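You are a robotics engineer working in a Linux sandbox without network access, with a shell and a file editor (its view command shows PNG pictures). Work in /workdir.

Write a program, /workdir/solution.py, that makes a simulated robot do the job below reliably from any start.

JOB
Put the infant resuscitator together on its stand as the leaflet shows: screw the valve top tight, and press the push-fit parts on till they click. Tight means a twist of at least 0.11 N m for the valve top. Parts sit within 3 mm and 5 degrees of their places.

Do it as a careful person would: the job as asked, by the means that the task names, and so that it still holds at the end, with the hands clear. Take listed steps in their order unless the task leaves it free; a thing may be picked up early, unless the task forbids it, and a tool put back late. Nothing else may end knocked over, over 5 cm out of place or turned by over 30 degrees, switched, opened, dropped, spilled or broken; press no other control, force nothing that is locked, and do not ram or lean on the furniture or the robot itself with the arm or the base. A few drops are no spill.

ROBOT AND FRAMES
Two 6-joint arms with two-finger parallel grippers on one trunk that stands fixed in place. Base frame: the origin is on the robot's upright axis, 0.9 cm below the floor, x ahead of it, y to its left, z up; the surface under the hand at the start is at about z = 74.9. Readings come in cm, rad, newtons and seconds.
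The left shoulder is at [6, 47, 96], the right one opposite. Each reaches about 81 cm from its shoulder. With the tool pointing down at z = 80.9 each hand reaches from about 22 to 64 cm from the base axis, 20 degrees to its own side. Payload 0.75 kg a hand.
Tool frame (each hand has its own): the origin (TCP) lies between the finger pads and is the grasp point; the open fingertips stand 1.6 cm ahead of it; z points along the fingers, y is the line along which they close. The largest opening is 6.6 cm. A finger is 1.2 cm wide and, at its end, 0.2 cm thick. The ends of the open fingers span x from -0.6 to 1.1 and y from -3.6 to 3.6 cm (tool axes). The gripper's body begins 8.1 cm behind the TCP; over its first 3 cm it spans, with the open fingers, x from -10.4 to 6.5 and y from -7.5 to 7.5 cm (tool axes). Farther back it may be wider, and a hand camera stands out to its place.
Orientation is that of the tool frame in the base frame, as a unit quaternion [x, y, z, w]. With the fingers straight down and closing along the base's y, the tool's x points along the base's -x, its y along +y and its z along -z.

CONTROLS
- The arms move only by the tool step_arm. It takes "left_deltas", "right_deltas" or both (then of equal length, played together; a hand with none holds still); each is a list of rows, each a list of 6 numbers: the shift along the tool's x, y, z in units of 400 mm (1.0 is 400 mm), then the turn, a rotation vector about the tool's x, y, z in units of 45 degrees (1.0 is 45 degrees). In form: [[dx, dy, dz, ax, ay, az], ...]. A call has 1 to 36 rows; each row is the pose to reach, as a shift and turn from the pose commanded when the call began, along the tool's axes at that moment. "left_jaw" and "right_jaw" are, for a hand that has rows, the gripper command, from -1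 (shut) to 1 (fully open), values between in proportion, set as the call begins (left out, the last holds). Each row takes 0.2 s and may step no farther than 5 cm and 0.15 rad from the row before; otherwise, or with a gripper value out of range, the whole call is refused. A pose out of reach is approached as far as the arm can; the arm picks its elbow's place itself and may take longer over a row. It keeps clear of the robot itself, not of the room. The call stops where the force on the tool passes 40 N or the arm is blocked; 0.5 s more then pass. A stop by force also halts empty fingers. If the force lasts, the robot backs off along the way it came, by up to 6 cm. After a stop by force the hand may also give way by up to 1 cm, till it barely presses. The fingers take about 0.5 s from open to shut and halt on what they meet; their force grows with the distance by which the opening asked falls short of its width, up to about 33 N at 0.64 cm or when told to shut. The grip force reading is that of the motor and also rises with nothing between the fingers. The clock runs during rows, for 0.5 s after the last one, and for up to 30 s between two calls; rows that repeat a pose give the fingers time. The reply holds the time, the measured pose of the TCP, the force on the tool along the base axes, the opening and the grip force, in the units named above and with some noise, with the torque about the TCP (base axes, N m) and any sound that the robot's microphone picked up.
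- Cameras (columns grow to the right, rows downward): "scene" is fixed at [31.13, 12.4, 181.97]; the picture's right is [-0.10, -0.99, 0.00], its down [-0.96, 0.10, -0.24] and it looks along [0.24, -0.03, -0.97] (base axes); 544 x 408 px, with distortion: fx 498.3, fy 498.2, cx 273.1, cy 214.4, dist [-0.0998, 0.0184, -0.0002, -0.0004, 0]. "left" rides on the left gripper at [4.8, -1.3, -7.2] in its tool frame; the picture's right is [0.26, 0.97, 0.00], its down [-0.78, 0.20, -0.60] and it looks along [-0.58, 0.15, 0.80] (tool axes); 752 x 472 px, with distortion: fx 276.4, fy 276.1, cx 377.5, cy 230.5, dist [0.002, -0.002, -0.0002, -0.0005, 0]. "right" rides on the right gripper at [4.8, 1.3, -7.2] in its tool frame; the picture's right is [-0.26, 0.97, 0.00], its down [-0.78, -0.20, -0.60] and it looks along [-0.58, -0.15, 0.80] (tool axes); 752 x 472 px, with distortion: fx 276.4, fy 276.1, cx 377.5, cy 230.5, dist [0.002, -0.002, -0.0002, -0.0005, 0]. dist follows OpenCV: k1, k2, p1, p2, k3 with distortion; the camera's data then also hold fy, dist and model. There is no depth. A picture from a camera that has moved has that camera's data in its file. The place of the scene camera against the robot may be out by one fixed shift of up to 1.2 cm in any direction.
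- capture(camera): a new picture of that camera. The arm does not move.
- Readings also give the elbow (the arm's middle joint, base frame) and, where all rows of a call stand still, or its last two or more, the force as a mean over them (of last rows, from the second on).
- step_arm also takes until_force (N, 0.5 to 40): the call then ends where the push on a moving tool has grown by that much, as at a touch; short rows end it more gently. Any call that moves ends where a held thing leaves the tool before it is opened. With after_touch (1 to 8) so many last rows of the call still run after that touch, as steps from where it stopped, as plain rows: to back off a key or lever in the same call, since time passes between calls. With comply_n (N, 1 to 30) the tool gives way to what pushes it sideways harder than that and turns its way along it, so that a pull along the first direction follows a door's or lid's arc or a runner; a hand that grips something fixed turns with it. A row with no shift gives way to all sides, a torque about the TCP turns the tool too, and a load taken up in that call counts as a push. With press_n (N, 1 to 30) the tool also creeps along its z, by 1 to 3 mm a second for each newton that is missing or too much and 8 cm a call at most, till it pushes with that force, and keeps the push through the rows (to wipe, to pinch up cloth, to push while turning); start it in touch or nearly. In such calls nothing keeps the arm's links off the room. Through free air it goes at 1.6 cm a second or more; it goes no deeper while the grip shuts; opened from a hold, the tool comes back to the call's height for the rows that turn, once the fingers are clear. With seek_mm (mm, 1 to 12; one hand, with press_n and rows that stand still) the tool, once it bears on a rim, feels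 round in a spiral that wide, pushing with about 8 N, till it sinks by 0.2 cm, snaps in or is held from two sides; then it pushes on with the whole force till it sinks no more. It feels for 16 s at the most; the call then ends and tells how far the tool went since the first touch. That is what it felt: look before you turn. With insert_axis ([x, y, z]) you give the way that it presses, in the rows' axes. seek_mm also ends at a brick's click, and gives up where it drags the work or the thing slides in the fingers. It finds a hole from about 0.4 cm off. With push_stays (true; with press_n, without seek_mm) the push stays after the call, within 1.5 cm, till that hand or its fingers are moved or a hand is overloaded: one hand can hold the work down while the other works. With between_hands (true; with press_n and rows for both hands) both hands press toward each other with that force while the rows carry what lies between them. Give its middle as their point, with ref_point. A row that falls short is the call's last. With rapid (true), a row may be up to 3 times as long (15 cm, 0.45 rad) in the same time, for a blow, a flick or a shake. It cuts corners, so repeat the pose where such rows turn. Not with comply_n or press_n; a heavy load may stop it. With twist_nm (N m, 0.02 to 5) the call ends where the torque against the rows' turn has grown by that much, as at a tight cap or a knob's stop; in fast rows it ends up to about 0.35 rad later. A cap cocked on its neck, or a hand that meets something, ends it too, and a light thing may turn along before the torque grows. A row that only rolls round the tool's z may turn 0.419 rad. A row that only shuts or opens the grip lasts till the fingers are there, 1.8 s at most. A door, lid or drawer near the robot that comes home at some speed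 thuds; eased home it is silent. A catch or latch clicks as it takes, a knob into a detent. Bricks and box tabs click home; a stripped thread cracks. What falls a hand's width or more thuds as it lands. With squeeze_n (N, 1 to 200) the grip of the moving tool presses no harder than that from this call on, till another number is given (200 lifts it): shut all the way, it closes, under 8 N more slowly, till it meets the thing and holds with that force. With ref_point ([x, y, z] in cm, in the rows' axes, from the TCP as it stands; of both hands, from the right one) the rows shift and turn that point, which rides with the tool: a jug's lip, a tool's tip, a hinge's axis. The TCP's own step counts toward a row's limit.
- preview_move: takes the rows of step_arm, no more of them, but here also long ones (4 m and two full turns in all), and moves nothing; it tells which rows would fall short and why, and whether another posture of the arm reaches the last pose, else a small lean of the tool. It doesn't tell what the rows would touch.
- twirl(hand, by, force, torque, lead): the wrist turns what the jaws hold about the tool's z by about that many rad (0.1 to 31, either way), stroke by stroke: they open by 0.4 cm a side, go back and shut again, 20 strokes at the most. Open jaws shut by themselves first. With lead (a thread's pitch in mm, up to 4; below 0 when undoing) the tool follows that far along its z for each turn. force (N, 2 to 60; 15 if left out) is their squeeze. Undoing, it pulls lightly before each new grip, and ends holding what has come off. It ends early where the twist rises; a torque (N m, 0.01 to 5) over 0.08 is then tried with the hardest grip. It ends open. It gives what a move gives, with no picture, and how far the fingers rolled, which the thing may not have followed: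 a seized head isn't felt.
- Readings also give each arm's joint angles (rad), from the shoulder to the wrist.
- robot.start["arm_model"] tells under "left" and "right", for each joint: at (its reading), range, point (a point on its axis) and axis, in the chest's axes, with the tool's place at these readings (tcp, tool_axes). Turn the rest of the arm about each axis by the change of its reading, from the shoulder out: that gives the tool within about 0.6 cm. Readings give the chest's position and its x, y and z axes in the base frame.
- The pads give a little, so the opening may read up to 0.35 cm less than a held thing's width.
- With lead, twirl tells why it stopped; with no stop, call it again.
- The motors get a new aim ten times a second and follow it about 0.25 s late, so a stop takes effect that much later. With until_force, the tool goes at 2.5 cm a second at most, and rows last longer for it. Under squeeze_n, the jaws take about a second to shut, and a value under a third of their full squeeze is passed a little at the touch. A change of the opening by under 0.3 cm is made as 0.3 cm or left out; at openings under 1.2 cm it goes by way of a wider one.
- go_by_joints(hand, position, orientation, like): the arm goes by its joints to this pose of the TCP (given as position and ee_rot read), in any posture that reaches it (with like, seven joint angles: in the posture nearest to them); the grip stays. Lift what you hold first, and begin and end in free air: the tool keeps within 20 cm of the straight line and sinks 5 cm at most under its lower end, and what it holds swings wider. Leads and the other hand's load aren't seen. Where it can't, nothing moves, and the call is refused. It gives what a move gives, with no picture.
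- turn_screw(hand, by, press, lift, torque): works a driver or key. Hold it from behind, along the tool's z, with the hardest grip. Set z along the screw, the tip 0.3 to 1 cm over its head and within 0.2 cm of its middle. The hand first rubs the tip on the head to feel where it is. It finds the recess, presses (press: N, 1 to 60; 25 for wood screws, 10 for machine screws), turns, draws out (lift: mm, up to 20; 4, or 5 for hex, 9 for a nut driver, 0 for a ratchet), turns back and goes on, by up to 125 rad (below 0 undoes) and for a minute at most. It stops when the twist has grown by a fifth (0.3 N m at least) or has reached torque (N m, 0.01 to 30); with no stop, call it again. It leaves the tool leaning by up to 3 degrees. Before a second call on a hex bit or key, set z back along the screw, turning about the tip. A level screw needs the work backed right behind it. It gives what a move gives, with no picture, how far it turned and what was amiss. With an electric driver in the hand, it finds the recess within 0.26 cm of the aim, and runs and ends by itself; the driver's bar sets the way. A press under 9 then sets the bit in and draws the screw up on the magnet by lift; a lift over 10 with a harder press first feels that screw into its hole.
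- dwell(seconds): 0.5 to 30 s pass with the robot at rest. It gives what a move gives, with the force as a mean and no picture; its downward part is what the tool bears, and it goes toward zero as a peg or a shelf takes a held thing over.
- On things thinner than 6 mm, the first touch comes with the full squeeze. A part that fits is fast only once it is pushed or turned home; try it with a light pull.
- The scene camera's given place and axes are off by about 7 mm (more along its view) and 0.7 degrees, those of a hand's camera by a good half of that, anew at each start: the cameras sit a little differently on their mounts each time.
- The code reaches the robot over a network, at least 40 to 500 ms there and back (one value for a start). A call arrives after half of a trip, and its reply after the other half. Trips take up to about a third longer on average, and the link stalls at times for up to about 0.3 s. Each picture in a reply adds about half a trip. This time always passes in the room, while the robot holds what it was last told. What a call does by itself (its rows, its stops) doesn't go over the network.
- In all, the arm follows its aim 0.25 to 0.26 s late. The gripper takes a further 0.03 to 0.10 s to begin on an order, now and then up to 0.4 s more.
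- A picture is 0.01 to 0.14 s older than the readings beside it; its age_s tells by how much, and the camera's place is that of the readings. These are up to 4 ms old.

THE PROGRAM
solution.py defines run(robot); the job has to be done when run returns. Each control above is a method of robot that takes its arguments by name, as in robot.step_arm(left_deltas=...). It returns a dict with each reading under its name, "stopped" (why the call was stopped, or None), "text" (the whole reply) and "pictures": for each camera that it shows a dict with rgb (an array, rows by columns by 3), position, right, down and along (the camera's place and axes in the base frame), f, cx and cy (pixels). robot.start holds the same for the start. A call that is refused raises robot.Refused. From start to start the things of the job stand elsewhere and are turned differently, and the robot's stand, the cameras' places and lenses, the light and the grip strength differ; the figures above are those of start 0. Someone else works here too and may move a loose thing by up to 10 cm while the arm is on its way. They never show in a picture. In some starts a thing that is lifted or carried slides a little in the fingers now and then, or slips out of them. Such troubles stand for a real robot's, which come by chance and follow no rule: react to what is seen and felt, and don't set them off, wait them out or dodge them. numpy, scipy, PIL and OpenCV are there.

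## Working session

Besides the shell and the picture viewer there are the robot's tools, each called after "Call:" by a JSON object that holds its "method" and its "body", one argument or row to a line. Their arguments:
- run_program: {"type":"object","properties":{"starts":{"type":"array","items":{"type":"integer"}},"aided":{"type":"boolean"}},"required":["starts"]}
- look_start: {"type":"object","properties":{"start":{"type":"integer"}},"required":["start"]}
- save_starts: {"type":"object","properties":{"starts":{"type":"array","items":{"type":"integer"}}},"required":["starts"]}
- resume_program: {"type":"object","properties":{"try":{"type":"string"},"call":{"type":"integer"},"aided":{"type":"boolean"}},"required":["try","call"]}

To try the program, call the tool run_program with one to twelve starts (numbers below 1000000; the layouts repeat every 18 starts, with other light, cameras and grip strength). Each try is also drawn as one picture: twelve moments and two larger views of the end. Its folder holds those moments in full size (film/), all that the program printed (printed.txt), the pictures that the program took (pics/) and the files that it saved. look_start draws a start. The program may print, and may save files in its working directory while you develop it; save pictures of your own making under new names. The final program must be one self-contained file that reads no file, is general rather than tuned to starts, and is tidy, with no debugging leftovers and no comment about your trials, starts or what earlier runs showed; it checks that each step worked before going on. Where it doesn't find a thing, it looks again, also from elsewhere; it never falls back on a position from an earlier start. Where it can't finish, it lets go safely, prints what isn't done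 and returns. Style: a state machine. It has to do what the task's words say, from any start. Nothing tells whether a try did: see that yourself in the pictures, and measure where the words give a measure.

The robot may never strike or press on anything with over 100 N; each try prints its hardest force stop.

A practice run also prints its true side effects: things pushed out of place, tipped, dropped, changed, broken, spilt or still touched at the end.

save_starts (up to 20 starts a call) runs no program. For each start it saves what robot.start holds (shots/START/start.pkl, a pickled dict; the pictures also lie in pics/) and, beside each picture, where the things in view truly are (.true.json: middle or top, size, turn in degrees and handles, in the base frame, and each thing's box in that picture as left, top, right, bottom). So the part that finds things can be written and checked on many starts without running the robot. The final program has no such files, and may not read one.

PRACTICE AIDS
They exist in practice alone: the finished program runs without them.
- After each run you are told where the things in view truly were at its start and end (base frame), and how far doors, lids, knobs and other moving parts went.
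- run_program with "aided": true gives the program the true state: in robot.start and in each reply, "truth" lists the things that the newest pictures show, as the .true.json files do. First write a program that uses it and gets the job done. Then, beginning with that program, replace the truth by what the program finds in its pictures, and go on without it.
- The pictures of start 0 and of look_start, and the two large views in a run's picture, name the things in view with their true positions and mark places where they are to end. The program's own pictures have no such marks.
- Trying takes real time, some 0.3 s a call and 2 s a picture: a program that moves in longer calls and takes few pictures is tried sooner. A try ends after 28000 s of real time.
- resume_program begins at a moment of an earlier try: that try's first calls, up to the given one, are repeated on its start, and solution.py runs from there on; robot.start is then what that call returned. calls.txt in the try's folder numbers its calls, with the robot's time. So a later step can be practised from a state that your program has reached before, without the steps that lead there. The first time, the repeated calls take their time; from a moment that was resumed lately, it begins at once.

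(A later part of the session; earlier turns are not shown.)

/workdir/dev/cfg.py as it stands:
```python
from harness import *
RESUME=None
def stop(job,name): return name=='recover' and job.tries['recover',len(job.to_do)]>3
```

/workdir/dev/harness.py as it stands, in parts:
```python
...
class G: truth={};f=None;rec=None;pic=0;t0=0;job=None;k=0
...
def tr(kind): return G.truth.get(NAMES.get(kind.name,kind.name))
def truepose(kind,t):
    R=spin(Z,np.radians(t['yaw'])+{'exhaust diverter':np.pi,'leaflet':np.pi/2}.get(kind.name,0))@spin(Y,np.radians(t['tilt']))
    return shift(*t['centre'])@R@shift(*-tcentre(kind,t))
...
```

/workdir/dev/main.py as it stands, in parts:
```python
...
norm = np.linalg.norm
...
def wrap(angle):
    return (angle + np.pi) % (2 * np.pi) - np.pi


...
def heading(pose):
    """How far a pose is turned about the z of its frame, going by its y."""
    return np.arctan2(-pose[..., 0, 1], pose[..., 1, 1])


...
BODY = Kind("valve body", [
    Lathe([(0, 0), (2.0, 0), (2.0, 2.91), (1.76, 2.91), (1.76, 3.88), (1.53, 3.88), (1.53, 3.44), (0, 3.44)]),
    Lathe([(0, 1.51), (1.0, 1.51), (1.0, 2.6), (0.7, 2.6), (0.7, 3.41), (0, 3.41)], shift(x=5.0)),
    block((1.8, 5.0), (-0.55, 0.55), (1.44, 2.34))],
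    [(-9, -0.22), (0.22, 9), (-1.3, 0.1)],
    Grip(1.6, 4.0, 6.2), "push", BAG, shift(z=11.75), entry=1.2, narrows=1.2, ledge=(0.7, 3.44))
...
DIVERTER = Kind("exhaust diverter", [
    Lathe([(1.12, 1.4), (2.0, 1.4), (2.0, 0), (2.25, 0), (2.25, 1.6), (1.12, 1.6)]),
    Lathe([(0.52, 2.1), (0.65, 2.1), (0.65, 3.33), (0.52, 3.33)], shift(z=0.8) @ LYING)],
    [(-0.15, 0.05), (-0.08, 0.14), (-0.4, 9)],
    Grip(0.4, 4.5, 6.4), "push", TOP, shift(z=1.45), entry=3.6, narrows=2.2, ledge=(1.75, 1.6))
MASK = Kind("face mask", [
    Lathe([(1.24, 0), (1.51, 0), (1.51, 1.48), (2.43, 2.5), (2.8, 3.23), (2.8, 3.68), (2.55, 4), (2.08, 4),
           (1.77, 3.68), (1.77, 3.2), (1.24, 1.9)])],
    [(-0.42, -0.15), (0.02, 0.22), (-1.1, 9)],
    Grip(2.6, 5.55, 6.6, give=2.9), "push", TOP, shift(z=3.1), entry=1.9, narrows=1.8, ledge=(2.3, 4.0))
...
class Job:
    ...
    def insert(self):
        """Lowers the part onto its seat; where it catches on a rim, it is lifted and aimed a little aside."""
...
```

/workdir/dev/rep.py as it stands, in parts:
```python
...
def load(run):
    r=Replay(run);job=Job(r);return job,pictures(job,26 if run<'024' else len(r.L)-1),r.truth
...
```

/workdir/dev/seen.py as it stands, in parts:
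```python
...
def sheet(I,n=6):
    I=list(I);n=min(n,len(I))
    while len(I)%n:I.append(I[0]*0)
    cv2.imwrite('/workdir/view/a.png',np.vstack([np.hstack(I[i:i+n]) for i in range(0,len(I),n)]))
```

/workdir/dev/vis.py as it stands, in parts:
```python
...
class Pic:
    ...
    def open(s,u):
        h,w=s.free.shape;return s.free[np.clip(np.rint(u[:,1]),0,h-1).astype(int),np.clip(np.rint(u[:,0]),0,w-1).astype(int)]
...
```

Call:
{"method": "run_program", "body": {
  "starts": [200,201,202,203,204,205,206,207,208,209,210,211]
}}

```text
start 200: the program ran to its end; ended at 2368 s after 1066 calls; force stops 0; side effects: none; picture: runs/036_start200/film.png
truly, at the start (base frame, cm): resuscitator stand middle [53.7, -9.6, 76.8], turned 77.0 degrees; intake housing middle [45.1, 15.9, 78.8], turned -129.0 degrees; intake disc middle [46.1, 22.7, 76.4], turned 18.0 degrees; lip valve middle [34.8, -27.3, 76.2], turned 145.0 degrees; membrane ring middle [43.0, -56.8, 75.5], turned 124.0 degrees; resuscitator bag middle [61.7, 24.9, 79.0], turned 163.0 degrees; valve body middle [59.9, 9.9, 77.8], turned 34.0 degrees; valve top middle [38.2, -38.3, 78.3], turned -176.0 degrees; exhaust diverter middle [44.5, -43.4, 76.6], turned 95.0 degrees; face mask middle [28.4, -43.2, 77.0], turned 71.0 degrees; pressure limiter middle [39.4, -50.7, 76.8], turned -73.0 degrees; valve parts tray middle [41.3, -42.4, 75.7], turned -99.0 degrees; bag parts tray middle [53.0, 19.5, 75.7], turned -106.0 degrees; resuscitator leaflet middle [67.0, -44.3, 88.2], turned -102.0 degrees
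truly, at the end (base frame, cm): resuscitator stand middle [37.7, -3.7, 76.8], turned 83.0 degrees; intake housing middle [37.7, -3.8, 79.3], turned -142.0 degrees; resuscitator bag middle [37.7, -3.8, 86.3], turned 105.0 degrees; valve body middle [37.4, -5.8, 93.6], turned -99.0 degrees; valve top middle [37.7, -3.8, 97.1], turned -48.0 degrees; exhaust diverter middle [37.8, -3.2, 96.9], turned -99.0 degrees; face mask middle [37.7, -3.8, 99.7], turned -9.0 degrees; pressure limiter middle [37.0, -8.7, 95.6], turned -120.0 degrees; valve parts tray middle [41.3, -42.4, 75.7], turned -99.0 degrees; resuscitator leaflet middle [67.0, -44.3, 88.2], turned -102.0 degrees; theatre towel middle [47.4, -75.2, 77.2], its own corners [[45.0, -76.7, 75.0], [39.6, -84.3, 78.2], [49.0, -82.9, 78.8], [53.4, -68.8, 75.0]], 19% lying open; bag parts tray middle [53.0, 19.5, 75.7], turned -106.0 degrees
press_home: the fingers do not get down to the valve body
check: the valve body did not stay on
check: the valve body did not stay on
The resuscitator is put together.

start 201: the program ran to its end; ended at 1616 s after 805 calls; force stops 0; side effects: none; picture: runs/036_start201/film.png
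truly, at the start (base frame, cm): resuscitator stand middle [52.8, -0.8, 74.8], turned 103.0 degrees; intake housing middle [44.5, 35.5, 76.8], turned -169.0 degrees; intake disc middle [48.6, 21.0, 74.4], turned -110.0 degrees; lip valve middle [53.7, -42.4, 74.3], turned -159.0 degrees; membrane ring middle [37.5, -42.6, 74.4], turned 87.0 degrees; resuscitator bag middle [52.4, 33.9, 76.9], turned -173.0 degrees; valve body middle [58.7, 18.0, 75.0], turned 107.0 degrees; valve top middle [37.7, -29.1, 76.3], turned 175.0 degrees; exhaust diverter middle [44.8, -27.8, 74.7], turned -99.0 degrees; face mask middle [36.5, -35.9, 75.8], turned 159.0 degrees; pressure limiter middle [53.1, -20.2, 74.1], turned -39.0 degrees; bag parts tray middle [48.8, 27.3, 73.7], turned -108.0 degrees; valve parts tray middle [40.5, -33.2, 73.7], turned -99.0 degrees
truly, at the end (base frame, cm): resuscitator stand middle [38.6, -2.7, 74.8], turned 104.0 degrees; lip valve middle [38.6, -2.7, 94.3], turned -97.0 degrees; resuscitator bag middle [38.6, -2.8, 84.3], turned 108.0 degrees; valve body middle [39.2, -4.7, 91.6], turned -73.0 degrees; valve top middle [38.6, -2.8, 95.1], turned -61.0 degrees; exhaust diverter middle [38.4, -2.2, 94.9], turned -74.0 degrees; face mask middle [38.6, -2.8, 97.8], turned 103.0 degrees; pressure limiter middle [40.0, -7.6, 93.6], turned -142.0 degrees; valve parts tray middle [40.5, -33.2, 73.7], turned -99.0 degrees; bag parts tray middle [48.8, 27.3, 73.7], turned -108.0 degrees; theatre towel middle [54.5, -65.9, 75.2], its own corners [[52.1, -67.6, 73.1], [47.3, -75.6, 76.2], [56.6, -73.4, 76.8], [59.9, -59.1, 73.1]], 19% lying open
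The resuscitator is put together.

start 202: the program ran to its end; ended at 2020 s after 917 calls; force stops 0; side effects: none; picture: runs/036_start202/film.png
truly, at the start (base frame, cm): resuscitator stand middle [52.1, 1.8, 75.4], turned -72.0 degrees; intake housing middle [54.8, 17.6, 76.6], turned 129.0 degrees; intake disc middle [43.6, 24.9, 75.0], turned 149.0 degrees; lip valve middle [57.5, -17.0, 75.7], turned 177.0 degrees; membrane ring middle [60.7, -21.9, 74.9], turned 107.0 degrees; resuscitator bag middle [38.6, 32.0, 77.5], turned -79.0 degrees; valve body middle [55.4, 37.3, 76.4], turned -8.0 degrees; valve top middle [48.2, -28.4, 76.9], turned -80.0 degrees; exhaust diverter middle [61.6, -35.0, 75.2], turned 6.0 degrees; face mask middle [39.0, -16.7, 75.6], turned -5.0 degrees; pressure limiter middle [66.3, -29.6, 74.6], turned -79.0 degrees; bag parts tray middle [47.8, 31.3, 74.3], turned -67.0 degrees
truly, at the end (base frame, cm): resuscitator stand middle [37.6, 1.7, 75.4], turned -70.0 degrees; lip valve middle [37.6, 1.7, 94.9], turned 170.0 degrees; resuscitator bag middle [37.7, 1.7, 84.9], turned 127.0 degrees; valve body middle [38.4, -0.2, 92.2], turned -70.0 degrees; valve top middle [37.7, 1.7, 95.7], turned -107.0 degrees; exhaust diverter middle [37.3, 2.1, 95.5], turned -51.0 degrees; face mask middle [37.7, 1.7, 98.3], turned 85.0 degrees; pressure limiter middle [39.4, -3.0, 94.2], turned -130.0 degrees; bag parts tray middle [47.8, 31.3, 74.3], turned -67.0 degrees; valve parts tray middle [53.5, -27.4, 74.3], turned -80.0 degrees
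press_home: the valve body is no longer where it was
check: the valve body did not stay on
The resuscitator is put together.

start 203: the program ran to its end; ended at 1988 s after 931 calls; force stops 0; side effects: none; picture: runs/036_start203/film.png
truly, at the start (base frame, cm): resuscitator stand middle [50.6, -10.1, 74.8], turned 47.0 degrees; intake housing middle [60.4, 25.3, 76.0], turned 1.0 degrees; intake disc middle [43.6, 20.9, 74.4], turned 97.0 degrees; lip valve middle [52.7, -41.4, 74.3], turned 66.0 degrees; membrane ring middle [26.8, -31.9, 73.6], turned 39.0 degrees; resuscitator bag middle [50.8, 24.4, 80.3], turned -80.0 degrees; valve body middle [55.9, 15.2, 75.8], turned -9.0 degrees; valve top middle [38.4, -24.4, 76.3], turned 109.0 degrees; exhaust diverter middle [44.6, -31.5, 74.7], turned -128.0 degrees; face mask middle [44.0, -50.2, 75.0], turned -117.0 degrees; pressure limiter middle [51.2, -33.6, 74.9], turned -38.0 degrees; valve parts tray middle [41.8, -33.5, 73.7], turned -103.0 degrees; bag parts tray middle [46.6, 19.1, 73.7], turned -80.0 degrees; resuscitator leaflet middle [75.6, -33.0, 86.3], turned -93.0 degrees
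truly, at the end (base frame, cm): resuscitator stand middle [35.5, -5.3, 74.8], turned 52.0 degrees; lip valve middle [35.5, -5.3, 94.3], turned 123.0 degrees; resuscitator bag middle [35.5, -5.3, 84.3], turned -121.0 degrees; valve body middle [34.3, -6.8, 91.6], turned -128.0 degrees; valve top middle [35.5, -5.3, 95.1], turned 131.0 degrees; exhaust diverter middle [35.9, -4.8, 94.9], turned -128.0 degrees; face mask middle [35.5, -5.3, 97.8], turned -146.0 degrees; pressure limiter middle [32.4, -9.2, 93.6], turned -109.0 degrees; valve parts tray middle [41.8, -33.5, 73.7], turned -103.0 degrees; theatre towel middle [53.8, -68.5, 75.2], its own corners [[51.5, -70.3, 73.1], [47.0, -78.4, 76.2], [56.1, -76.0, 76.8], [59.1, -61.6, 73.1]], 19% lying open; bag parts tray middle [46.7, 19.1, 73.7], turned -80.0 degrees
carry: the left arm was stopped: stopped in row 21 (left hand): the held thing left the tool; the commanded pose is now the measured one
pick: the fingers have no good hold on the intake disc
pick: the fingers have no good hold on the intake disc
The resuscitator is put together.

start 204: the program ran to its end; ended at 1910 s after 878 calls; force stops 0; side effects: none; picture: runs/036_start204/film.png
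truly, at the start (base frame, cm): resuscitator stand middle [58.3, -12.0, 76.6], turned -53.0 degrees; intake housing middle [53.8, 22.5, 78.6], turned 177.0 degrees; intake disc middle [55.1, 30.0, 76.2], turned -144.0 degrees; lip valve middle [56.6, -31.4, 76.0], turned 40.0 degrees; membrane ring middle [36.1, -39.2, 76.1], turned -24.0 degrees; resuscitator bag middle [71.5, 28.1, 78.7], turned 76.0 degrees; valve body middle [65.9, 18.7, 77.6], turned 86.0 degrees; valve top middle [36.7, -33.5, 78.1], turned -109.0 degrees; exhaust diverter middle [40.7, -26.6, 76.4], turned -33.0 degrees; face mask middle [43.8, -39.3, 77.6], turned 10.0 degrees; pressure limiter middle [50.7, -50.3, 75.8], turned -145.0 degrees; valve parts tray middle [41.8, -35.3, 75.5], turned -109.0 degrees; theatre towel middle [54.3, -67.3, 77.0], its own corners [[51.8, -68.7, 74.8], [46.4, -76.3, 78.0], [55.8, -75.0, 78.5], [60.3, -60.9, 74.8]], 19% lying open; resuscitator leaflet middle [78.5, -31.6, 88.0], turned -113.0 degrees; bag parts tray middle [62.2, 24.3, 75.5], turned -101.0 degrees
truly, at the end (base frame, cm): resuscitator stand middle [42.3, -6.4, 76.6], turned -48.0 degrees; resuscitator bag middle [42.3, -6.4, 86.1], turned 142.0 degrees; valve body middle [40.8, -7.8, 93.4], turned -136.0 degrees; valve top middle [42.3, -6.4, 96.9], turned 174.0 degrees; exhaust diverter middle [42.7, -6.0, 96.6], turned -136.0 degrees; face mask middle [42.3, -6.4, 99.5], turned -37.0 degrees; pressure limiter middle [38.7, -9.9, 95.4], turned 152.0 degrees; valve parts tray middle [41.8, -35.3, 75.5], turned -109.0 degrees; theatre towel middle [54.3, -67.3, 77.0], its own corners [[51.8, -68.7, 74.8], [46.4, -76.3, 78.0], [55.8, -75.0, 78.5], [60.3, -60.9, 74.8]], 19% lying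 open
The resuscitator is put together.

start 205: the program ran to its end; ended at 2164 s after 1043 calls; force stops 0; side effects: none; picture: runs/036_start205/film.png
truly, at the start (base frame, cm): resuscitator stand middle [50.8, 3.3, 75.0], turned -25.0 degrees; intake housing middle [39.9, 26.8, 77.0], turned -101.0 degrees; intake disc middle [28.9, 25.4, 73.8], turned -40.0 degrees; lip valve middle [57.4, -25.8, 75.2], turned 6.0 degrees; membrane ring middle [50.9, -35.2, 74.5], turned -76.0 degrees; resuscitator bag middle [39.0, 35.9, 77.1], turned 145.0 degrees; valve body middle [50.3, 26.6, 76.0], turned -13.0 degrees; valve top middle [49.2, -28.2, 76.5], turned -76.0 degrees; exhaust diverter middle [55.6, -19.3, 74.8], turned -122.0 degrees; face mask middle [43.0, -34.1, 75.2], turned 20.0 degrees; pressure limiter middle [66.2, -21.3, 74.2], turned 113.0 degrees; bag parts tray middle [43.5, 28.6, 73.9], turned -79.0 degrees; valve parts tray middle [54.6, -26.9, 73.9], turned -76.0 degrees
truly, at the end (base frame, cm): resuscitator stand middle [41.5, -4.8, 75.0], turned -32.0 degrees; resuscitator bag middle [41.5, -4.8, 84.5], turned 137.0 degrees; valve body middle [40.4, -6.5, 91.8], turned -122.0 degrees; valve top middle [41.5, -4.8, 95.3], turned -56.0 degrees; exhaust diverter middle [41.8, -4.3, 95.1], turned -123.0 degrees; face mask middle [41.5, -4.8, 97.9], turned -40.0 degrees; pressure limiter middle [38.8, -9.0, 93.8], turned -159.0 degrees; bag parts tray middle [43.5, 28.6, 73.9], turned -79.0 degrees; valve parts tray middle [54.6, -26.9, 73.9], turned -76.0 degrees
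pick: the intake disc did not come along
The resuscitator is put together.

start 206: the program ran to its end; ended at 1735 s after 886 calls; force stops 0; side effects: none; picture: runs/036_start206/film.png
truly, at the start (base frame, cm): resuscitator stand middle [50.4, 1.2, 76.8], turned 68.0 degrees; intake housing middle [37.2, 42.6, 78.0], turned 44.0 degrees; intake disc middle [61.8, 20.8, 75.6], turned 177.0 degrees; lip valve middle [41.1, -14.7, 76.2], turned -4.0 degrees; membrane ring middle [43.3, -38.1, 76.3], turned -175.0 degrees; resuscitator bag middle [45.4, 31.5, 78.9], turned -9.0 degrees; valve body middle [51.5, 24.6, 77.8], turned -98.0 degrees; valve top middle [44.3, -31.7, 78.3], turned -82.0 degrees; exhaust diverter middle [51.3, -22.4, 76.6], turned 162.0 degrees; face mask middle [55.3, -40.4, 77.8], turned -123.0 degrees; pressure limiter middle [44.6, -21.6, 76.8], turned 145.0 degrees; bag parts tray middle [48.3, 30.6, 75.7], turned -98.0 degrees; valve parts tray middle [49.8, -30.9, 75.7], turned -82.0 degrees
truly, at the end (base frame, cm): resuscitator stand middle [40.3, 4.0, 76.8], turned 67.0 degrees; lip valve middle [40.3, 3.9, 96.3], turned -53.0 degrees; resuscitator bag middle [40.3, 3.9, 86.3], turned 131.0 degrees; valve body middle [39.5, 2.1, 93.6], turned -111.0 degrees; valve top middle [40.3, 3.9, 97.1], turned -130.0 degrees; exhaust diverter middle [40.5, 4.5, 96.9], turned -111.0 degrees; face mask middle [40.3, 3.9, 99.7], turned -126.0 degrees; pressure limiter middle [38.5, -0.7, 95.6], turned -144.0 degrees; bag parts tray middle [48.3, 30.6, 75.7], turned -98.0 degrees; valve parts tray middle [49.8, -30.9, 75.7], turned -82.0 degrees; theatre towel middle [65.0, -59.9, 77.2], its own corners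 [[62.9, -61.9, 75.0], [59.3, -70.5, 78.2], [68.1, -67.0, 78.8], [69.4, -52.4, 75.0]], 19% lying open
screw: something is in the left arm's way
The resuscitator is put together.

start 207: the program ran to its end; ended at 1695 s after 800 calls; force stops 0; side effects: none; picture: runs/036_start207/film.png
truly, at the start (base frame, cm): resuscitator stand middle [47.0, -3.9, 75.3], turned -5.0 degrees; intake housing middle [32.3, 28.0, 77.3], turned 20.0 degrees; intake disc middle [47.9, 33.0, 74.9], turned -79.0 degrees; lip valve middle [22.9, -12.2, 74.7], turned -11.0 degrees; membrane ring middle [29.7, -33.5, 74.8], turned 8.0 degrees; resuscitator bag middle [63.8, 14.5, 76.6], turned 156.0 degrees; valve body middle [43.6, 23.0, 76.3], turned -87.0 degrees; valve top middle [30.1, -21.9, 76.8], turned 12.0 degrees; exhaust diverter middle [38.9, -20.2, 75.1], turned -14.0 degrees; face mask middle [38.6, -41.8, 75.5], turned -29.0 degrees; pressure limiter middle [44.9, -34.9, 74.5], turned 136.0 degrees; resuscitator leaflet middle [67.1, -25.9, 86.8], turned -96.0 degrees; valve parts tray middle [33.2, -26.9, 74.2], turned -100.0 degrees; theatre towel middle [45.0, -60.2, 75.7], its own corners [[42.6, -61.9, 73.5], [37.8, -69.9, 76.7], [47.1, -67.8, 77.3], [50.5, -53.5, 73.5]], 19% lying open; bag parts tray middle [42.6, 28.9, 74.2], turned -114.0 degrees
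truly, at the end (base frame, cm): resuscitator stand middle [37.0, -3.0, 75.3], turned 0.0 degrees; intake housing middle [37.0, -3.0, 77.8], turned 93.0 degrees; resuscitator bag middle [37.0, -3.0, 84.8], turned -127.0 degrees; valve body middle [37.1, -5.0, 92.1], turned -88.0 degrees; valve top middle [37.0, -3.0, 95.6], turned -82.0 degrees; exhaust diverter middle [37.0, -2.5, 95.4], turned -87.0 degrees; face mask middle [37.0, -3.0, 98.2], turned -72.0 degrees; pressure limiter middle [37.2, -8.0, 94.1], turned -122.0 degrees; theatre towel middle [45.0, -60.2, 75.7], its own corners [[42.6, -61.9, 73.5], [37.8, -69.9, 76.7], [47.1, -67.8, 77.3], [50.5, -53.5, 73.5]], 19% lying open; bag parts tray middle [42.6, 28.9, 74.2], turned -114.0 degrees; valve parts tray middle [33.2, -26.9, 74.2], turned -100.0 degrees; resuscitator leaflet middle [67.1, -25.9, 86.8], turned -96.0 degrees
The resuscitator is put together.

start 208: the program ran to its end; ended at 1560 s after 780 calls; force stops 0; side effects: none; picture: runs/036_start208/film.png
truly, at the start (base frame, cm): resuscitator stand middle [42.9, 1.9, 76.5], turned 24.0 degrees; intake housing middle [41.5, 31.1, 78.5], turned 84.0 degrees; intake disc middle [40.0, 25.0, 76.1], turned -167.0 degrees; lip valve middle [56.7, -16.4, 76.0], turned 69.0 degrees; membrane ring middle [34.6, -35.6, 76.1], turned -81.0 degrees; resuscitator bag middle [50.7, 24.8, 78.6], turned 32.0 degrees; valve body middle [35.9, 42.5, 76.7], turned 54.0 degrees; valve top middle [30.8, -29.2, 78.0], turned 118.0 degrees; exhaust diverter middle [42.5, -26.7, 76.4], turned -102.0 degrees; face mask middle [45.6, -34.9, 77.5], turned 31.0 degrees; pressure limiter middle [55.6, -28.7, 75.8], turned -179.0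 degrees; valve parts tray middle [38.9, -27.6, 75.4], turned -81.0 degrees; bag parts tray middle [45.9, 28.7, 75.4], turned -103.0 degrees
truly, at the end (base frame, cm): resuscitator stand middle [37.8, 3.0, 76.5], turned 21.0 degrees; intake housing middle [37.8, 3.0, 79.0], turned 50.0 degrees; resuscitator bag middle [37.8, 3.0, 86.1], turned 129.0 degrees; valve body middle [38.5, 1.1, 93.4], turned -70.0 degrees; valve top middle [37.8, 3.0, 96.9], turned 7.0 degrees; exhaust diverter middle [37.6, 3.5, 96.6], turned -73.0 degrees; face mask middle [37.8, 3.0, 99.5], turned -16.0 degrees; pressure limiter middle [39.5, -1.7, 95.4], turned -98.0 degrees; bag parts tray middle [45.9, 28.7, 75.4], turned -103.0 degrees; valve parts tray middle [38.9, -27.6, 75.4], turned -81.0 degrees; theatre towel middle [58.0, -59.5, 77.0], its own corners [[55.8, -61.4, 74.8], [51.8, -69.8, 78.0], [60.8, -66.8, 78.5], [62.8, -52.2, 74.8]], 19% lying open
The resuscitator is put together.

start 209: the program ran to its end; ended at 1727 s after 785 calls; force stops 0; side effects: none; picture: runs/036_start209/film.png
truly, at the start (base frame, cm): resuscitator stand middle [49.6, 2.5, 76.1], turned -154.0 degrees; intake housing middle [55.3, 20.5, 78.1], turned 82.0 degrees; intake disc middle [48.4, 31.1, 75.7], turned -87.0 degrees; lip valve middle [61.3, -25.7, 76.3], turned 179.0 degrees; membrane ring middle [51.0, -40.3, 75.6], turned -172.0 degrees; resuscitator bag middle [55.8, 31.9, 78.2], turned -172.0 degrees; valve body middle [64.4, 20.2, 77.1], turned 7.0 degrees; valve top middle [44.2, -30.2, 77.6], turned -115.0 degrees; exhaust diverter middle [54.7, -25.8, 75.9], turned -119.0 degrees; face mask middle [61.5, -38.1, 77.1], turned -51.0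 degrees; pressure limiter middle [44.1, -23.0, 76.1], turned -161.0 degrees; valve parts tray middle [52.7, -32.3, 75.0], turned -86.0 degrees; bag parts tray middle [54.1, 28.6, 75.0], turned -91.0 degrees
truly, at the end (base frame, cm): resuscitator stand middle [42.3, -5.0, 76.1], turned -151.0 degrees; lip valve middle [42.3, -5.0, 95.5], turned -149.0 degrees; resuscitator bag middle [42.2, -5.1, 85.6], turned 80.0 degrees; valve body middle [43.2, -6.8, 92.9], turned -60.0 degrees; valve top middle [42.2, -5.1, 96.4], turned -91.0 degrees; exhaust diverter middle [41.9, -4.6, 96.2], turned -60.0 degrees; face mask middle [42.2, -5.1, 99.0], turned -9.0 degrees; pressure limiter middle [44.7, -9.4, 94.9], turned -131.0 degrees; valve parts tray middle [52.7, -32.3, 75.0], turned -86.0 degrees; bag parts tray middle [54.1, 28.6, 75.0], turned -91.0 degrees; theatre towel middle [65.3, -59.4, 76.5], its own corners [[63.1, -61.3, 74.3], [59.2, -69.8, 77.5], [68.2, -66.7, 78.1], [69.9, -52.0, 74.3]], 19% lying open
The resuscitator is put together.

start 210: the program ran to its end; ended at 2123 s after 966 calls; force stops 0; side effects: none; picture: runs/036_start210/film.png
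truly, at the start (base frame, cm): resuscitator stand middle [41.7, 14.4, 74.9], turned 20.0 degrees; intake housing middle [54.1, 26.7, 76.1], turned 160.0 degrees; intake disc middle [37.7, 46.8, 74.5], turned 50.0 degrees; lip valve middle [55.9, -19.5, 75.1], turned 71.0 degrees; membrane ring middle [50.6, -9.7, 74.4], turned -3.0 degrees; resuscitator bag middle [57.2, 42.5, 76.2], turned -10.0 degrees; valve body middle [29.9, 42.6, 75.9], turned 154.0 degrees; valve top middle [47.9, -17.5, 76.4], turned -167.0 degrees; exhaust diverter middle [61.6, -9.6, 74.7], turned 71.0 degrees; face mask middle [63.9, -25.1, 75.9], turned -158.0 degrees; pressure limiter middle [48.8, -28.2, 74.9], turned 90.0 degrees; bag parts tray middle [40.7, 38.4, 73.8], turned -85.0 degrees
truly, at the end (base frame, cm): resuscitator stand middle [37.6, 3.8, 74.9], turned 21.0 degrees; resuscitator bag middle [37.6, 3.7, 84.4], turned 84.0 degrees; valve top middle [37.6, 3.7, 95.2], turned -138.0 degrees; exhaust diverter middle [37.4, 4.3, 95.0], turned -68.0 degrees; face mask middle [37.6, 3.7, 97.8], turned -113.0 degrees; pressure limiter middle [39.3, -0.9, 93.7], turned -124.0 degrees; bag parts tray middle [40.7, 38.4, 73.8], turned -85.0 degrees
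insert: the left arm was stopped: stopped in row 3 (left hand): the held thing left the tool; the commanded pose is now the measured one
The resuscitator is put together.

start 211: the program ran to its end; ended at 1716 s after 862 calls; force stops 0; side effects: none; picture: runs/036_start211/film.png
truly, at the start (base frame, cm): resuscitator stand middle [57.3, -2.2, 75.0], turned -50.0 degrees; intake housing middle [48.6, 29.6, 77.0], turned 83.0 degrees; intake disc middle [66.4, 23.6, 73.8], turned -14.0 degrees; lip valve middle [56.8, -20.3, 74.5], turned 113.0 degrees; membrane ring middle [53.7, -39.0, 74.6], turned 156.0 degrees; resuscitator bag middle [58.4, 34.0, 77.1], turned 125.0 degrees; valve body middle [49.1, 16.4, 76.0], turned -39.0 degrees; valve top middle [45.5, -33.2, 76.5], turned -96.0 degrees; exhaust diverter middle [58.9, -29.1, 74.9], turned 87.0 degrees; face mask middle [55.2, -48.0, 75.2], turned -144.0 degrees; pressure limiter middle [51.3, -25.3, 75.1], turned -124.0 degrees; valve parts tray middle [51.0, -33.7, 73.9], turned -96.0 degrees; bag parts tray middle [53.2, 25.8, 73.9], turned -77.0 degrees
truly, at the end (base frame, cm): resuscitator stand middle [45.0, -8.4, 75.0], turned -43.0 degrees; intake housing middle [45.0, -8.3, 77.5], turned -34.0 degrees; resuscitator bag middle [45.0, -8.3, 84.5], turned 139.0 degrees; valve body middle [43.7, -9.9, 91.8], turned -130.0 degrees; valve top middle [45.0, -8.3, 95.3], turned 8.0 degrees; exhaust diverter middle [45.4, -7.9, 95.1], turned -130.0 degrees; face mask middle [45.0, -8.3, 97.9], turned -102.0 degrees; pressure limiter middle [41.8, -12.2, 93.8], turned 165.0 degrees; valve parts tray middle [51.0, -33.7, 73.9], turned -96.0 degrees; bag parts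 tray middle [53.2, 25.8, 73.9], turned -77.0 degrees
search: the stand is not to be found
The resuscitator is put together.
```

```bash
cd /workdir; ls runs/036_start202; ls runs/036_start202/pics | head -8; ls runs/036_start202/pics | wc -l; sed -n 1,6p runs/036_start202/calls.txt | cut -c1-600; cat runs/036_start202/printed.txt; cat runs/036_start202/pics/$(ls runs/036_start202/pics | grep json | sed -n 5p) | head -c 900; cat dev/harness.py
```

```text
calls.txt
film
film.png
pics
printed.txt
solution.py
000_left.json
000_left.png
000_right.json
000_right.png
000_scene.json
000_scene.png
002_left.json
002_left.png
536
1 1.4 s go_by_joints
2 1.6 s capture
3 9.8 s step_arm
4 10.7 s go_by_joints
5 11.0 s capture
6 17.3 s step_arm
press_home: the valve body is no longer where it was
check: the valve body did not stay on
The resuscitator is put together.
{"position": [26.41, -71.82, 105.79], "right": [0.2589, 0.9658, 0.0139], "down": [0.7883, -0.2197, 0.5748], "along": [0.5582, -0.1379, -0.8182], "f": 276.4, "cx": 377.5, "cy": 230.5, "fy": 276.1, "dist": [0.002, -0.002, -0.0002, -0.0005, 0], "model": "radial", "age_s": 0.111}"""dev wrapper: records calls, checkpoints states, logs errors against truth. Config in /workdir/dev/cfg.py"""
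import main, lib, pickle, os, time, glob, traceback, importlib
from main import *
np.set_printoptions(precision=2,suppress=True,linewidth=220)
NAMES={'stand':'resuscitator stand','bag':'resuscitator bag','leaflet':'resuscitator leaflet'}
KINDS={k.name:k for k in vars(main).values() if isinstance(k,Kind)}
Kind.__reduce__=lambda s:(kind_named,(s.name,))
def kind_named(n): return KINDS[n]
Link.__getstate__=lambda s:{k:(v if k!='reply' else {a:b for a,b in v.items() if a!='pictures'}) for k,v in s.__dict__.items() if k!='robot'}
Link.pops=0
class G: truth={};f=None;rec=None;pic=0;t0=0;job=None;k=0
def log(*a): print(G.rec.n-1,*a,file=G.f,flush=True)
main.print=lambda *a:(log('PRINT',*a),print(*a))
main.dbg=lambda *a:log('   dbg',*[np.round(x,2) if isinstance(x,float) else x for x in a])
main.truth=lambda k:(lambda t:t and '%s %s yaw %d tilt %d'%(k.name,t['centre'],t['yaw'],t['tilt']))(tr(k))
def tcentre(kind,t): return np.array([{'valve body':2,'exhaust diverter':.55}.get(kind.name,0),0,t['size'][2]/2])
def tr(kind): return G.truth.get(NAMES.get(kind.name,kind.name))
def truepose(kind,t):
    R=spin(Z,np.radians(t['yaw'])+{'exhaust diverter':np.pi,'leaflet':np.pi/2}.get(kind.name,0))@spin(Y,np.radians(t['tilt']))
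    return shift(*t['centre'])@R@shift(*-tcentre(kind,t))
def overlay(pic,kind,pose,screens,text,size=240):
    o=Outline(pic,kind,pose,screens,3.);cc=put(pose,kind.centre);c=pic.pixels(cc);h=max(kind.size*pic.f/max(cc[2],3)*1.15,16)
    im,M=lib.crop((255*(pic.rgb/255)**.75).astype(np.uint8),c,h,size)
    for p,w in zip(o.pixels@M[:,:2].T+M[:,2],o.weights): cv2.circle(im,tuple(int(v) for v in np.rint(p*8)),6,(255,0,255) if w>.3 else (255,255,0),-1,cv2.LINE_AA,3)
    if pic.camera.parent: im=im[::-1,::-1].copy()
    im[:14]//=3;cv2.putText(im,text,(2,11),0,.4,(255,255,255),1,cv2.LINE_AA);return im
_pic=Link.picture
def picture(self,camera):
    o=self.robot.capture(camera=camera);self.listen(o)
    if o.get('heard'):log('  !! heard in capture',o['heard'])
    for n,t in lib.truth(o).items():
        old=G.truth.get(n);j=G.job;k=KINDS.get({v:k for k,v in NAMES.items()}.get(n,n));T=j and j.things.get(k)
        if old and norm(np.subtract(t['centre'],old['centre']))>1 and not (T and k is j.kind and T.parent is not j.world.table): log('  !! MOVED',n,old['centre'],t['centre'],t.get('tilt'))
    G.truth.update(lib.truth(o));o['pictures'][camera].update(cam=camera,n=G.rec.n-1);return o['pictures'][camera]
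Link.picture=picture
_measure=World.measure
_track=main.track
def track(*a,**k): G.last=a[:5];return _track(*a,**k)
main.track=track
def measure(self,pic,thing,*a,**k):
    c0=thing.centre;fit=_measure(self,pic,thing,*a,**k);t=tr(thing.kind);P=thing.pose
    if fit.share>0.02:
        _,shape,exp,doubt,scr=G.last
        pickle.dump(dict(n=pic.data['n'],cam=pic.data['cam'],white=pic.white,kind=thing.kind.name,squash=None if shape is thing.kind else shape.solids[0].place,exp=exp,doubt=doubt,scr=[(next((k.name for k in KINDS.values() if k.solids is s),s),e) for s,e in scr],pose=fit.pose,q=fit.quality,share=fit.share,err=t and put(P,tcentre(thing.kind,t))-t['centre'],state=G.state,held=thing.parent in self.hands,loose=thing.parent is self.table),G.seen);G.seen.flush()
        log('   see',pic.data['cam'],thing.kind.name,'q %.2f sh %.2f d %.0f'%(fit.quality,fit.share,norm(fit.pose[:3,3])),'moved',thing.centre-c0,*(('err',put(P,tcentre(thing.kind,t))-t['centre'],'tilt %.1f/%d'%(np.degrees(lean(P)),t['tilt'])) if t else ('tilt %.1f'%np.degrees(lean(P)),)))
        G.k+=1;cv2.imwrite('fits/%04d_%04d.jpg'%(G.rec.n-1,G.k),overlay(pic,thing.kind,fit.pose,self.screens(pic,thing),'%d %s %s %.2f'%(G.rec.n-1,pic.data['cam'][0],thing.kind.name,fit.quality))[...,::-1])
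    return fit
World.measure=measure
_call=Link.call
def call(self,name,**kw):
    o=_call(self,name,**kw)
    x=[l for l in o['text'].split('\n') if not l.startswith(('left_','right_','chest','time','right joints','left joints','stops so'))]
    if x:log('  !!',x)
    return o
Link.call=call
_jaw=Arm.set_jaw
def set_jaw(self,*a,**k):
    _jaw(self,*a,**k);log('   jaw',self.side,a,'gap',self.gap,'force',self.grip_force)
Arm.set_jaw=set_jaw
_follow=Arm.follow
def follow(self,path,pace=1.,free=True,**k):
    q=self.q.copy();_follow(self,path,pace,free,**k)
    if free: print(self.side=='left' and 1 or 0,*q,*path[-1],*self.aim,*self.q,*self.urge,file=open('moves.txt','a'))
Arm.follow=follow
_line=Hand.line
def line(self,pose,*a,**k):
    r=_line(self,pose,*a,**k);log('   line',self.side,'miss',put(self.pose,TIP)-put(pose,TIP),'q',self.q,'dq',np.round(1000*(self.q-self.arm.ik(pose,self.q)),1),'lean %.0f'%np.degrees(np.pi-lean(pose)));return r
Hand.line=line
_step=Job.step
def step(self,state):
    n=G.rec.n-1;G.state=name=state.__name__
    log('STATE',name,self.kind.name if self.to_do else '','t %.0f cpu %.0f'%(self.link.reply['time_s'],time.process_time()-G.t0))
    pickle.dump((self,name,G.truth),open('ck/%04d_%s.pkl'%(n,name),'wb'))
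    if G.cfg.stop(self,name): return None
    return _step(self,state)
Job.step=step
_note=World.note
def note(self,kind,pose,spread):
    new=kind not in self.things;T=_note(self,kind,pose,spread);t=tr(kind)
    if new: log('   found',kind.name,T.centre,'tilt %.0f'%np.degrees(lean(pose)),*(('true',t['centre'],t['tilt']) if t else ()))
    return T
World.note=note
def run(robot,resume=None,rec=None):
    import cfg;G.cfg=cfg;G.t0=time.process_time()
    for d in('fits','ck'):os.makedirs(d,exist_ok=True)
    G.f=open('log.txt','w');G.seen=open('seen.pkl','wb');G.rec=robot=rec or lib.Rec(robot)
    try:
        if resume or robot.start['time_s']>0:
            r,n,*nm=resume or cfg.RESUME
            job,name,G.truth=pickle.load(open(sorted(glob.glob(f'/workdir/runs/{r}*/ck/{n:04d}_{nm[0] if nm else ""}*.pkl'),key=os.path.getmtime)[0],'rb'));job.link.robot=robot;robot.n=n+1;G.job=job
            job.run(getattr(job,getattr(cfg,'STATE',None) or name))
        else:
            G.truth=lib.truth(robot.start);G.job=job=Job(robot);job.run(job.survey)
    except Exception:
        log(traceback.format_exc());print(traceback.format_exc()[-150:])
    log('END cpu %.0f'%(time.process_time()-G.t0))
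```

```bash
cd /workdir; cat > dev/crops.py <<'E'
"crops.py RUN a b x y z half [maxdist] [size]: crops of the hand cameras' pictures round a place -> view/a.png"
import sys,glob,json,cv2,numpy as np,os
run,a,b=sys.argv[1],int(sys.argv[2]),int(sys.argv[3]);P=np.array([float(v) for v in sys.argv[4:7]]);half=float(sys.argv[7]);md=float(sys.argv[8]) if len(sys.argv)>8 else 35;S=int(sys.argv[9]) if len(sys.argv)>9 else 200
T=[]
for f in sorted(glob.glob(f'/workdir/runs/{run}/pics/*.json'),key=lambda f:int(os.path.basename(f).split('_')[0])):
    n=int(os.path.basename(f).split('_')[0])
    if not a<=n<=b:continue
    c=json.load(open(f));d=P-c['position'];x,y,z=(d@c[k] for k in('right','down','along'))
    if z<3 or np.linalg.norm(d)>md:continue
    u,v=c['cx']+c['f']*x/z,c['cy']+c['f']*y/z
    if not(0<u<752 and 0<v<472):continue
    h=half*c['f']/z;s=S/(2*h);im=cv2.warpAffine(cv2.imread(f[:-4]+'png'),np.array([[s,0,S/2-s*u],[0,s,S/2-s*v]]),(S,S),flags=cv2.INTER_CUBIC)[::-1,::-1].copy()
    im=(255*(im/255)**.8).astype(np.uint8);im[:13]//=3;cv2.putText(im,os.path.basename(f)[:-5],(2,10),0,.4,(255,255,255),1,cv2.LINE_AA);T.append(im)
W=1400//S;print(len(T));T=T[:W*5];T+=[np.zeros_like(T[0])]*(-len(T)%W)
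cv2.imwrite('/workdir/view/a.png',np.vstack([np.hstack(T[i:i+W]) for i in range(0,len(T),W)]))
E
ls runs/036_start202/pics | grep scene.png | tr '\n' ' '; python dev/crops.py 036_start202 290 440 37.7 1.7 92 7.5 30
```

```text
000_scene.png 009_scene.png 370_scene.png 23
```

View /workdir/view/a.png

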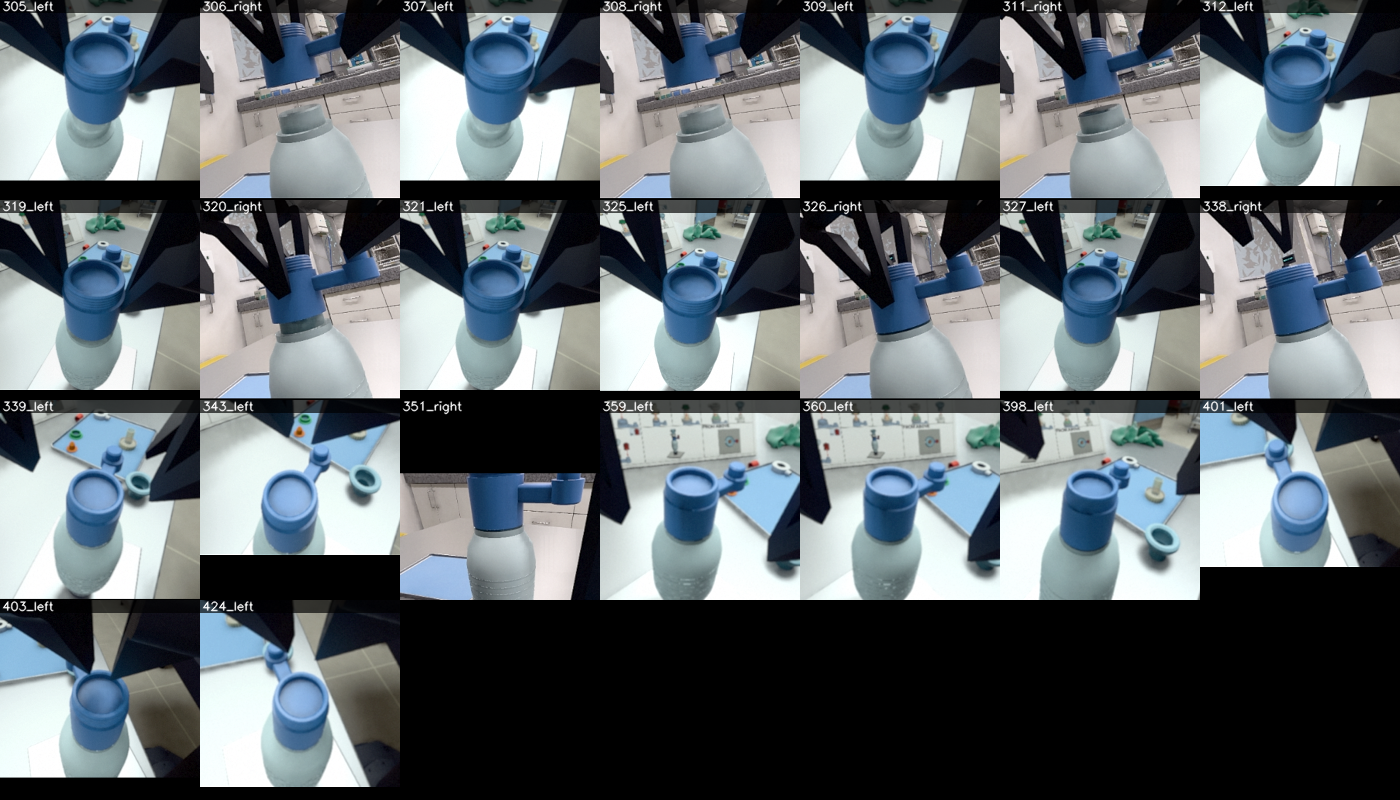

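```bash
cd /workdir; python dev/crops.py 036_start202 690 775 37.7 1.7 98 7 30 230; sed -n 1,58p src/e_vision.py
```

```text
19


# ---------------------------------------------------------------------------------------------
# Fitting a known shape to the edges in a picture
# ---------------------------------------------------------------------------------------------

DIRECTIONS = 12


def camera_pose(data):
    pose = shift(*data["position"])
    pose[:3, :3] = Rotation.from_matrix(np.array([data["right"], data["down"], data["along"]]).T).as_matrix()
    return pose


def direction(normals):
    return np.rint(np.arctan2(normals[..., 1], normals[..., 0]) / np.pi * DIRECTIONS).astype(int) % DIRECTIONS


def blurred(layer, width):
    return cv2.GaussianBlur(layer, (0, 0), width)


def sample(layer, pixels):
    return cv2.remap(layer, pixels.astype(np.float32), None, cv2.INTER_LINEAR)


def tint(rgb):
    """Colours as the logarithms of red over green, of blue over green and of the brightness."""
    logs = np.log(np.clip(rgb, 0, None) + 8.0)
    return np.stack([logs[..., 0] - logs[..., 1], logs[..., 2] - logs[..., 1], logs.max(-1)], -1)


def white_of(rgb):
    """The tint that a camera gives the table and the other pale things in the room."""
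    red, blue, light = tints = tint(rgb[::4, ::4]).reshape(-1, 3).T
    return np.median(tints[:, (light > np.median(light) - 0.2) & (np.abs(red) < 0.22) & (np.abs(blue + 0.1) < 0.28)], 1)


def likeness(tints, ranges):
    """1 for tints within the ranges, and ever less for those outside."""
    return np.exp(-np.square((tints - np.clip(tints, *np.transpose(ranges))) / [0.12, 0.12, 0.4]).sum(-1))


class Picture:
    """One picture, with its lens, the chain of links that led to its camera, and the arms as they stood."""

    def __init__(self, data, camera, white):
        self.data, self.camera, self.chain, self.white, self.arms = data, camera, camera.chain(), white, []
        self.rgb = np.asarray(data["rgb"], np.float32)
        self.f = data["f"]
        self.size = np.array(self.rgb.shape[1::-1])
        self.edge_maps = None

    @property
    def pose(self):
        return locate(self.chain)[0]
```

View /workdir/view/a.png

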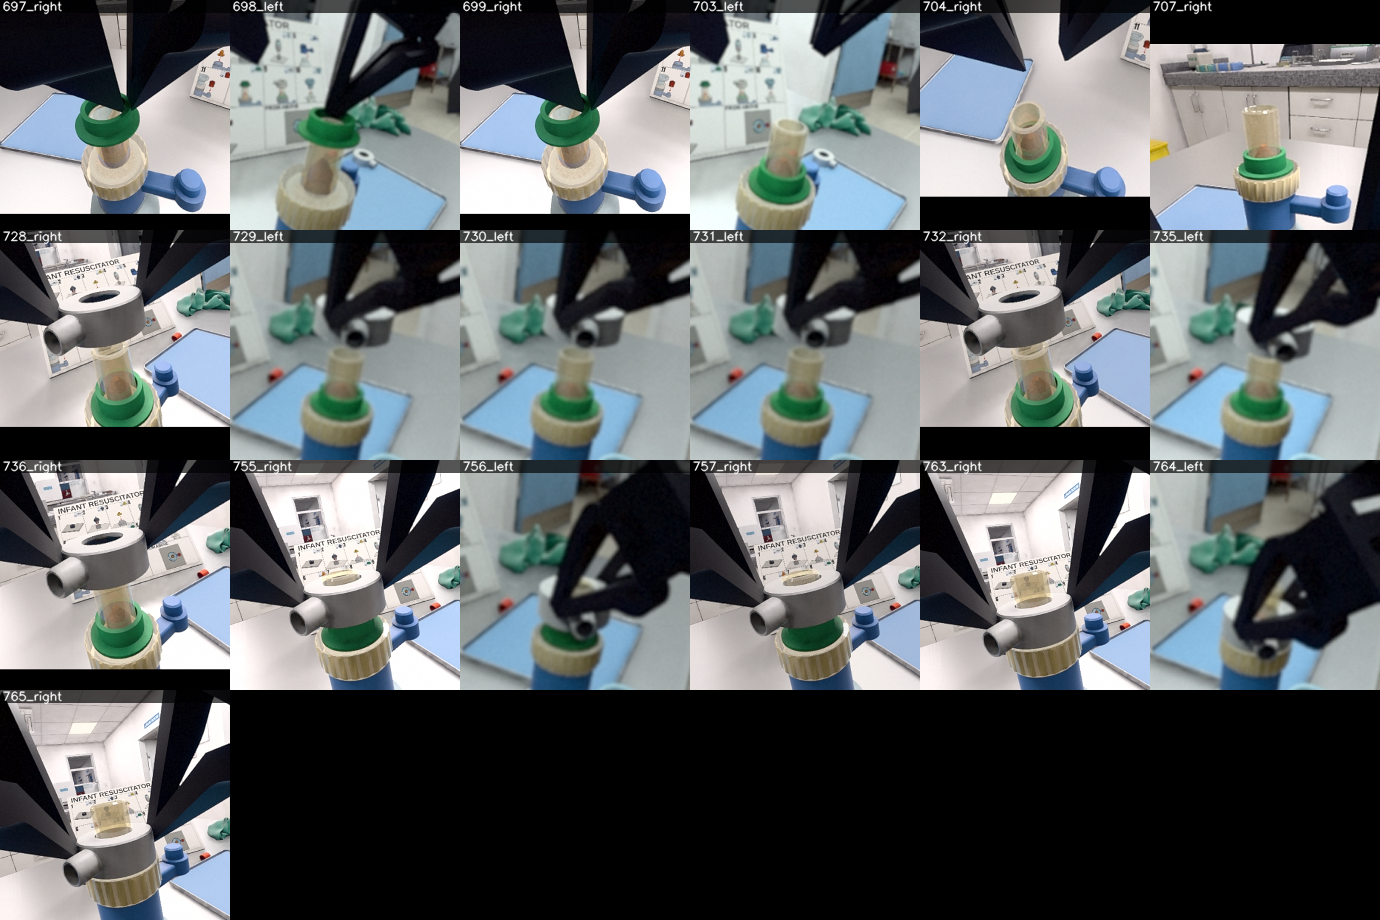

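```bash
cd /workdir; cat dev/yaw2.py; cat > dev/yaw3.py <<'E'
import sys;sys.path.insert(0,'/workdir/dev')
from harness import *
from builtins import print
for d in sorted(glob.glob('/workdir/runs/%s_start*'%sys.argv[1])):
    out=[]
    for f in sorted(glob.glob(d+'/ck/*.pkl'),key=os.path.getmtime):
        if not any(s in f for s in('carry','insert','push','press_home','approach')):continue
        job,name,G.truth=pickle.load(open(f,'rb'))
        if job.kind is DIVERTER and name!='approach' or job.kind is MASK and name=='approach':
            e=[np.degrees(wrap(heading(job.things[k].pose)-heading(truepose(k,tr(k))))) for k in(DIVERTER,BODY)]
            out.append('%s %.0f/%.0f'%(name[:3],*e))
            if job.kind is MASK:out.append('=> %d'%((tr(DIVERTER)['yaw']-tr(BODY)['yaw']+180)%360-180));break
    print(d[14:],*out)
E
python dev/yaw3.py '03[235]'; ls runs/036_start202/pics | grep png | awk -F_ '$1>765 && $1<830' | tr '\n' ' '
```

```text
import sys,glob,pickle,os
from harness import *
for d in sorted(sum([glob.glob(f'/workdir/runs/{p}*') for p in sys.argv[1:]],[])):
    out=[]
    for f in sorted(glob.glob(d+'/ck/*.pkl'),key=os.path.getmtime):
        try: job,name,G.truth=pickle.load(open(f,'rb'))
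        except Exception as e: continue
        if job.kind is DIVERTER and DIVERTER in job.things and name not in('approach','release') or name=='finish':
            e=[np.degrees(wrap(heading(job.things[k].pose)-heading(truepose(k,dict(tr(k),tilt=0))))) for k in (DIVERTER,BODY)]
            out.append('%s %.0f/%.0f'%(name[:5],*e)+(' (%d)'%(tr(DIVERTER)['yaw']-tr(BODY)['yaw']) if name in('insert','push','finish') else ''))
    if out:print(d[-11:],' | '.join(out))
032_start64 car 0/1 ins 3/1 pus 0/1 app -0/1 => 1
032_start66 car -0/14 car 0/14 ins -1/13 ins 4/-0 ins 3/0 pus 3/-1 app 3/-2 => -4
032_start67 car 0/1 ins -9/1 pus -9/1 car 0/1 ins 0/1 pus -0/0 pre 0/-0 app 1/1 => 0
032_start71 car 1/2 ins 2/1 pus 1/1 app 2/1 => -1
032_start72 car 0/-1 car -0/-1 ins -0/-0 pus -0/-0 app -1/-0 => 0
032_start73 car -0/-1 ins 0/-1 pus -0/-1 app 0/-1 => -1
032_start74 car 0/-0 ins 0/-0 pus -0/0 app -0/-0 => 0
032_start75 car -0/1 ins 4/1 pus 3/0 app -1/0 => -3
032_start76 car -1/1 ins 1/0 pus -1/0 pre -0/-1 app -0/-1 => -2
032_start77 car 0/0 ins 1/1 pus 1/0 app 1/1 => 0
032_start79 car -0/-1 ins 0/-1 pus 0/-0 pre 0/0 app 0/6 => 0
032_start88 car -1/-0 ins -1/-1 pus -0/-1 pre -0/-1 app -0/0 => 0
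033_start102 car 0/1 car 0/1 ins -0/1 pus -0/1 app 1/1 => 1
033_start80 car -0/1 ins -0/-0 pus -1/0 app -1/-0 => 0
033_start81 car -1/0 ins -0/-0 pus -1/-0 pre -0/-0 app -1/-1 => 2
033_start82 car 2/0 ins 2/0 pus 0/0 app -1/-0 => 0
033_start83 car 0/0 ins 2/-0 pus 1/-1 app -1/-0 => -1
033_start84
033_start85 car 1/0 ins 1/1 pus 1/0 app 1/1 => 1
033_start86 car 1/1 ins 1/1 pus 0/0 pre -1/0 app -0/0 => 1
033_start87 car -1/-0 ins -1/-1 pus -2/-1 pre -1/-1 app -1/-1 => 0
033_start89 car 2/2 ins 0/1 pus 1/1 app 1/-0 => -1
033_start90 car -0/-0 car -1/-0 ins -0/-0 pus -0/-0 app -2/-0 => 0
033_start95 car 1/-0 ins 0/0 pus 0/0 pre 0/1 app 1/2 => 2
035_start100 car 0/1 ins 3/1 pus 1/1 pre -0/1 app 0/1 => -1
035_start101 car -1/0 ins 1/-1 pus -0/0 app -1/-0 => 0
035_start105 car -1/-0 ins -1/-1 pus -2/-1 app -1/-0 => 1
035_start120 car 0/2 car -0/2 ins 1/1 pus -0/1 app -1/0 => 1
035_start91 car 0/-1 ins -0/-0 pus -0/-0 app 0/-0 => 0
035_start92 car 1/0 ins 0/0 pus 0/-0 app 0/-0 => 0
035_start93 car -0/-1 ins -2/-0 pus -0/-1 app -0/-0 => 0
035_start94 car -9/1 ins -3/-0 pus -1/-0 pre -1/-1 app -1/0 => 0
035_start96 car -1/-1 ins -1/-0 pus -0/-0 app -1/-0 => 0
035_start97 car -0/-1 ins -1/-0 pus -0/-0 app 1/-0 => 0
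035_start98 car -0/-0 ins -0/-0 pus -1/-0 app -0/-1 => 0
035_start99 car -0/1 ins -0/0 pus -0/0 pre 0/1 app -1/0 => 1
776_left.png 777_right.png 780_right.png 782_right.png 792_left.png 793_right.png 795_right.png 798_right.png 800_right.png 805_right.png 809_right.png 810_left.png 811_left.png 812_right.png 814_left.png 815_right.png 
```

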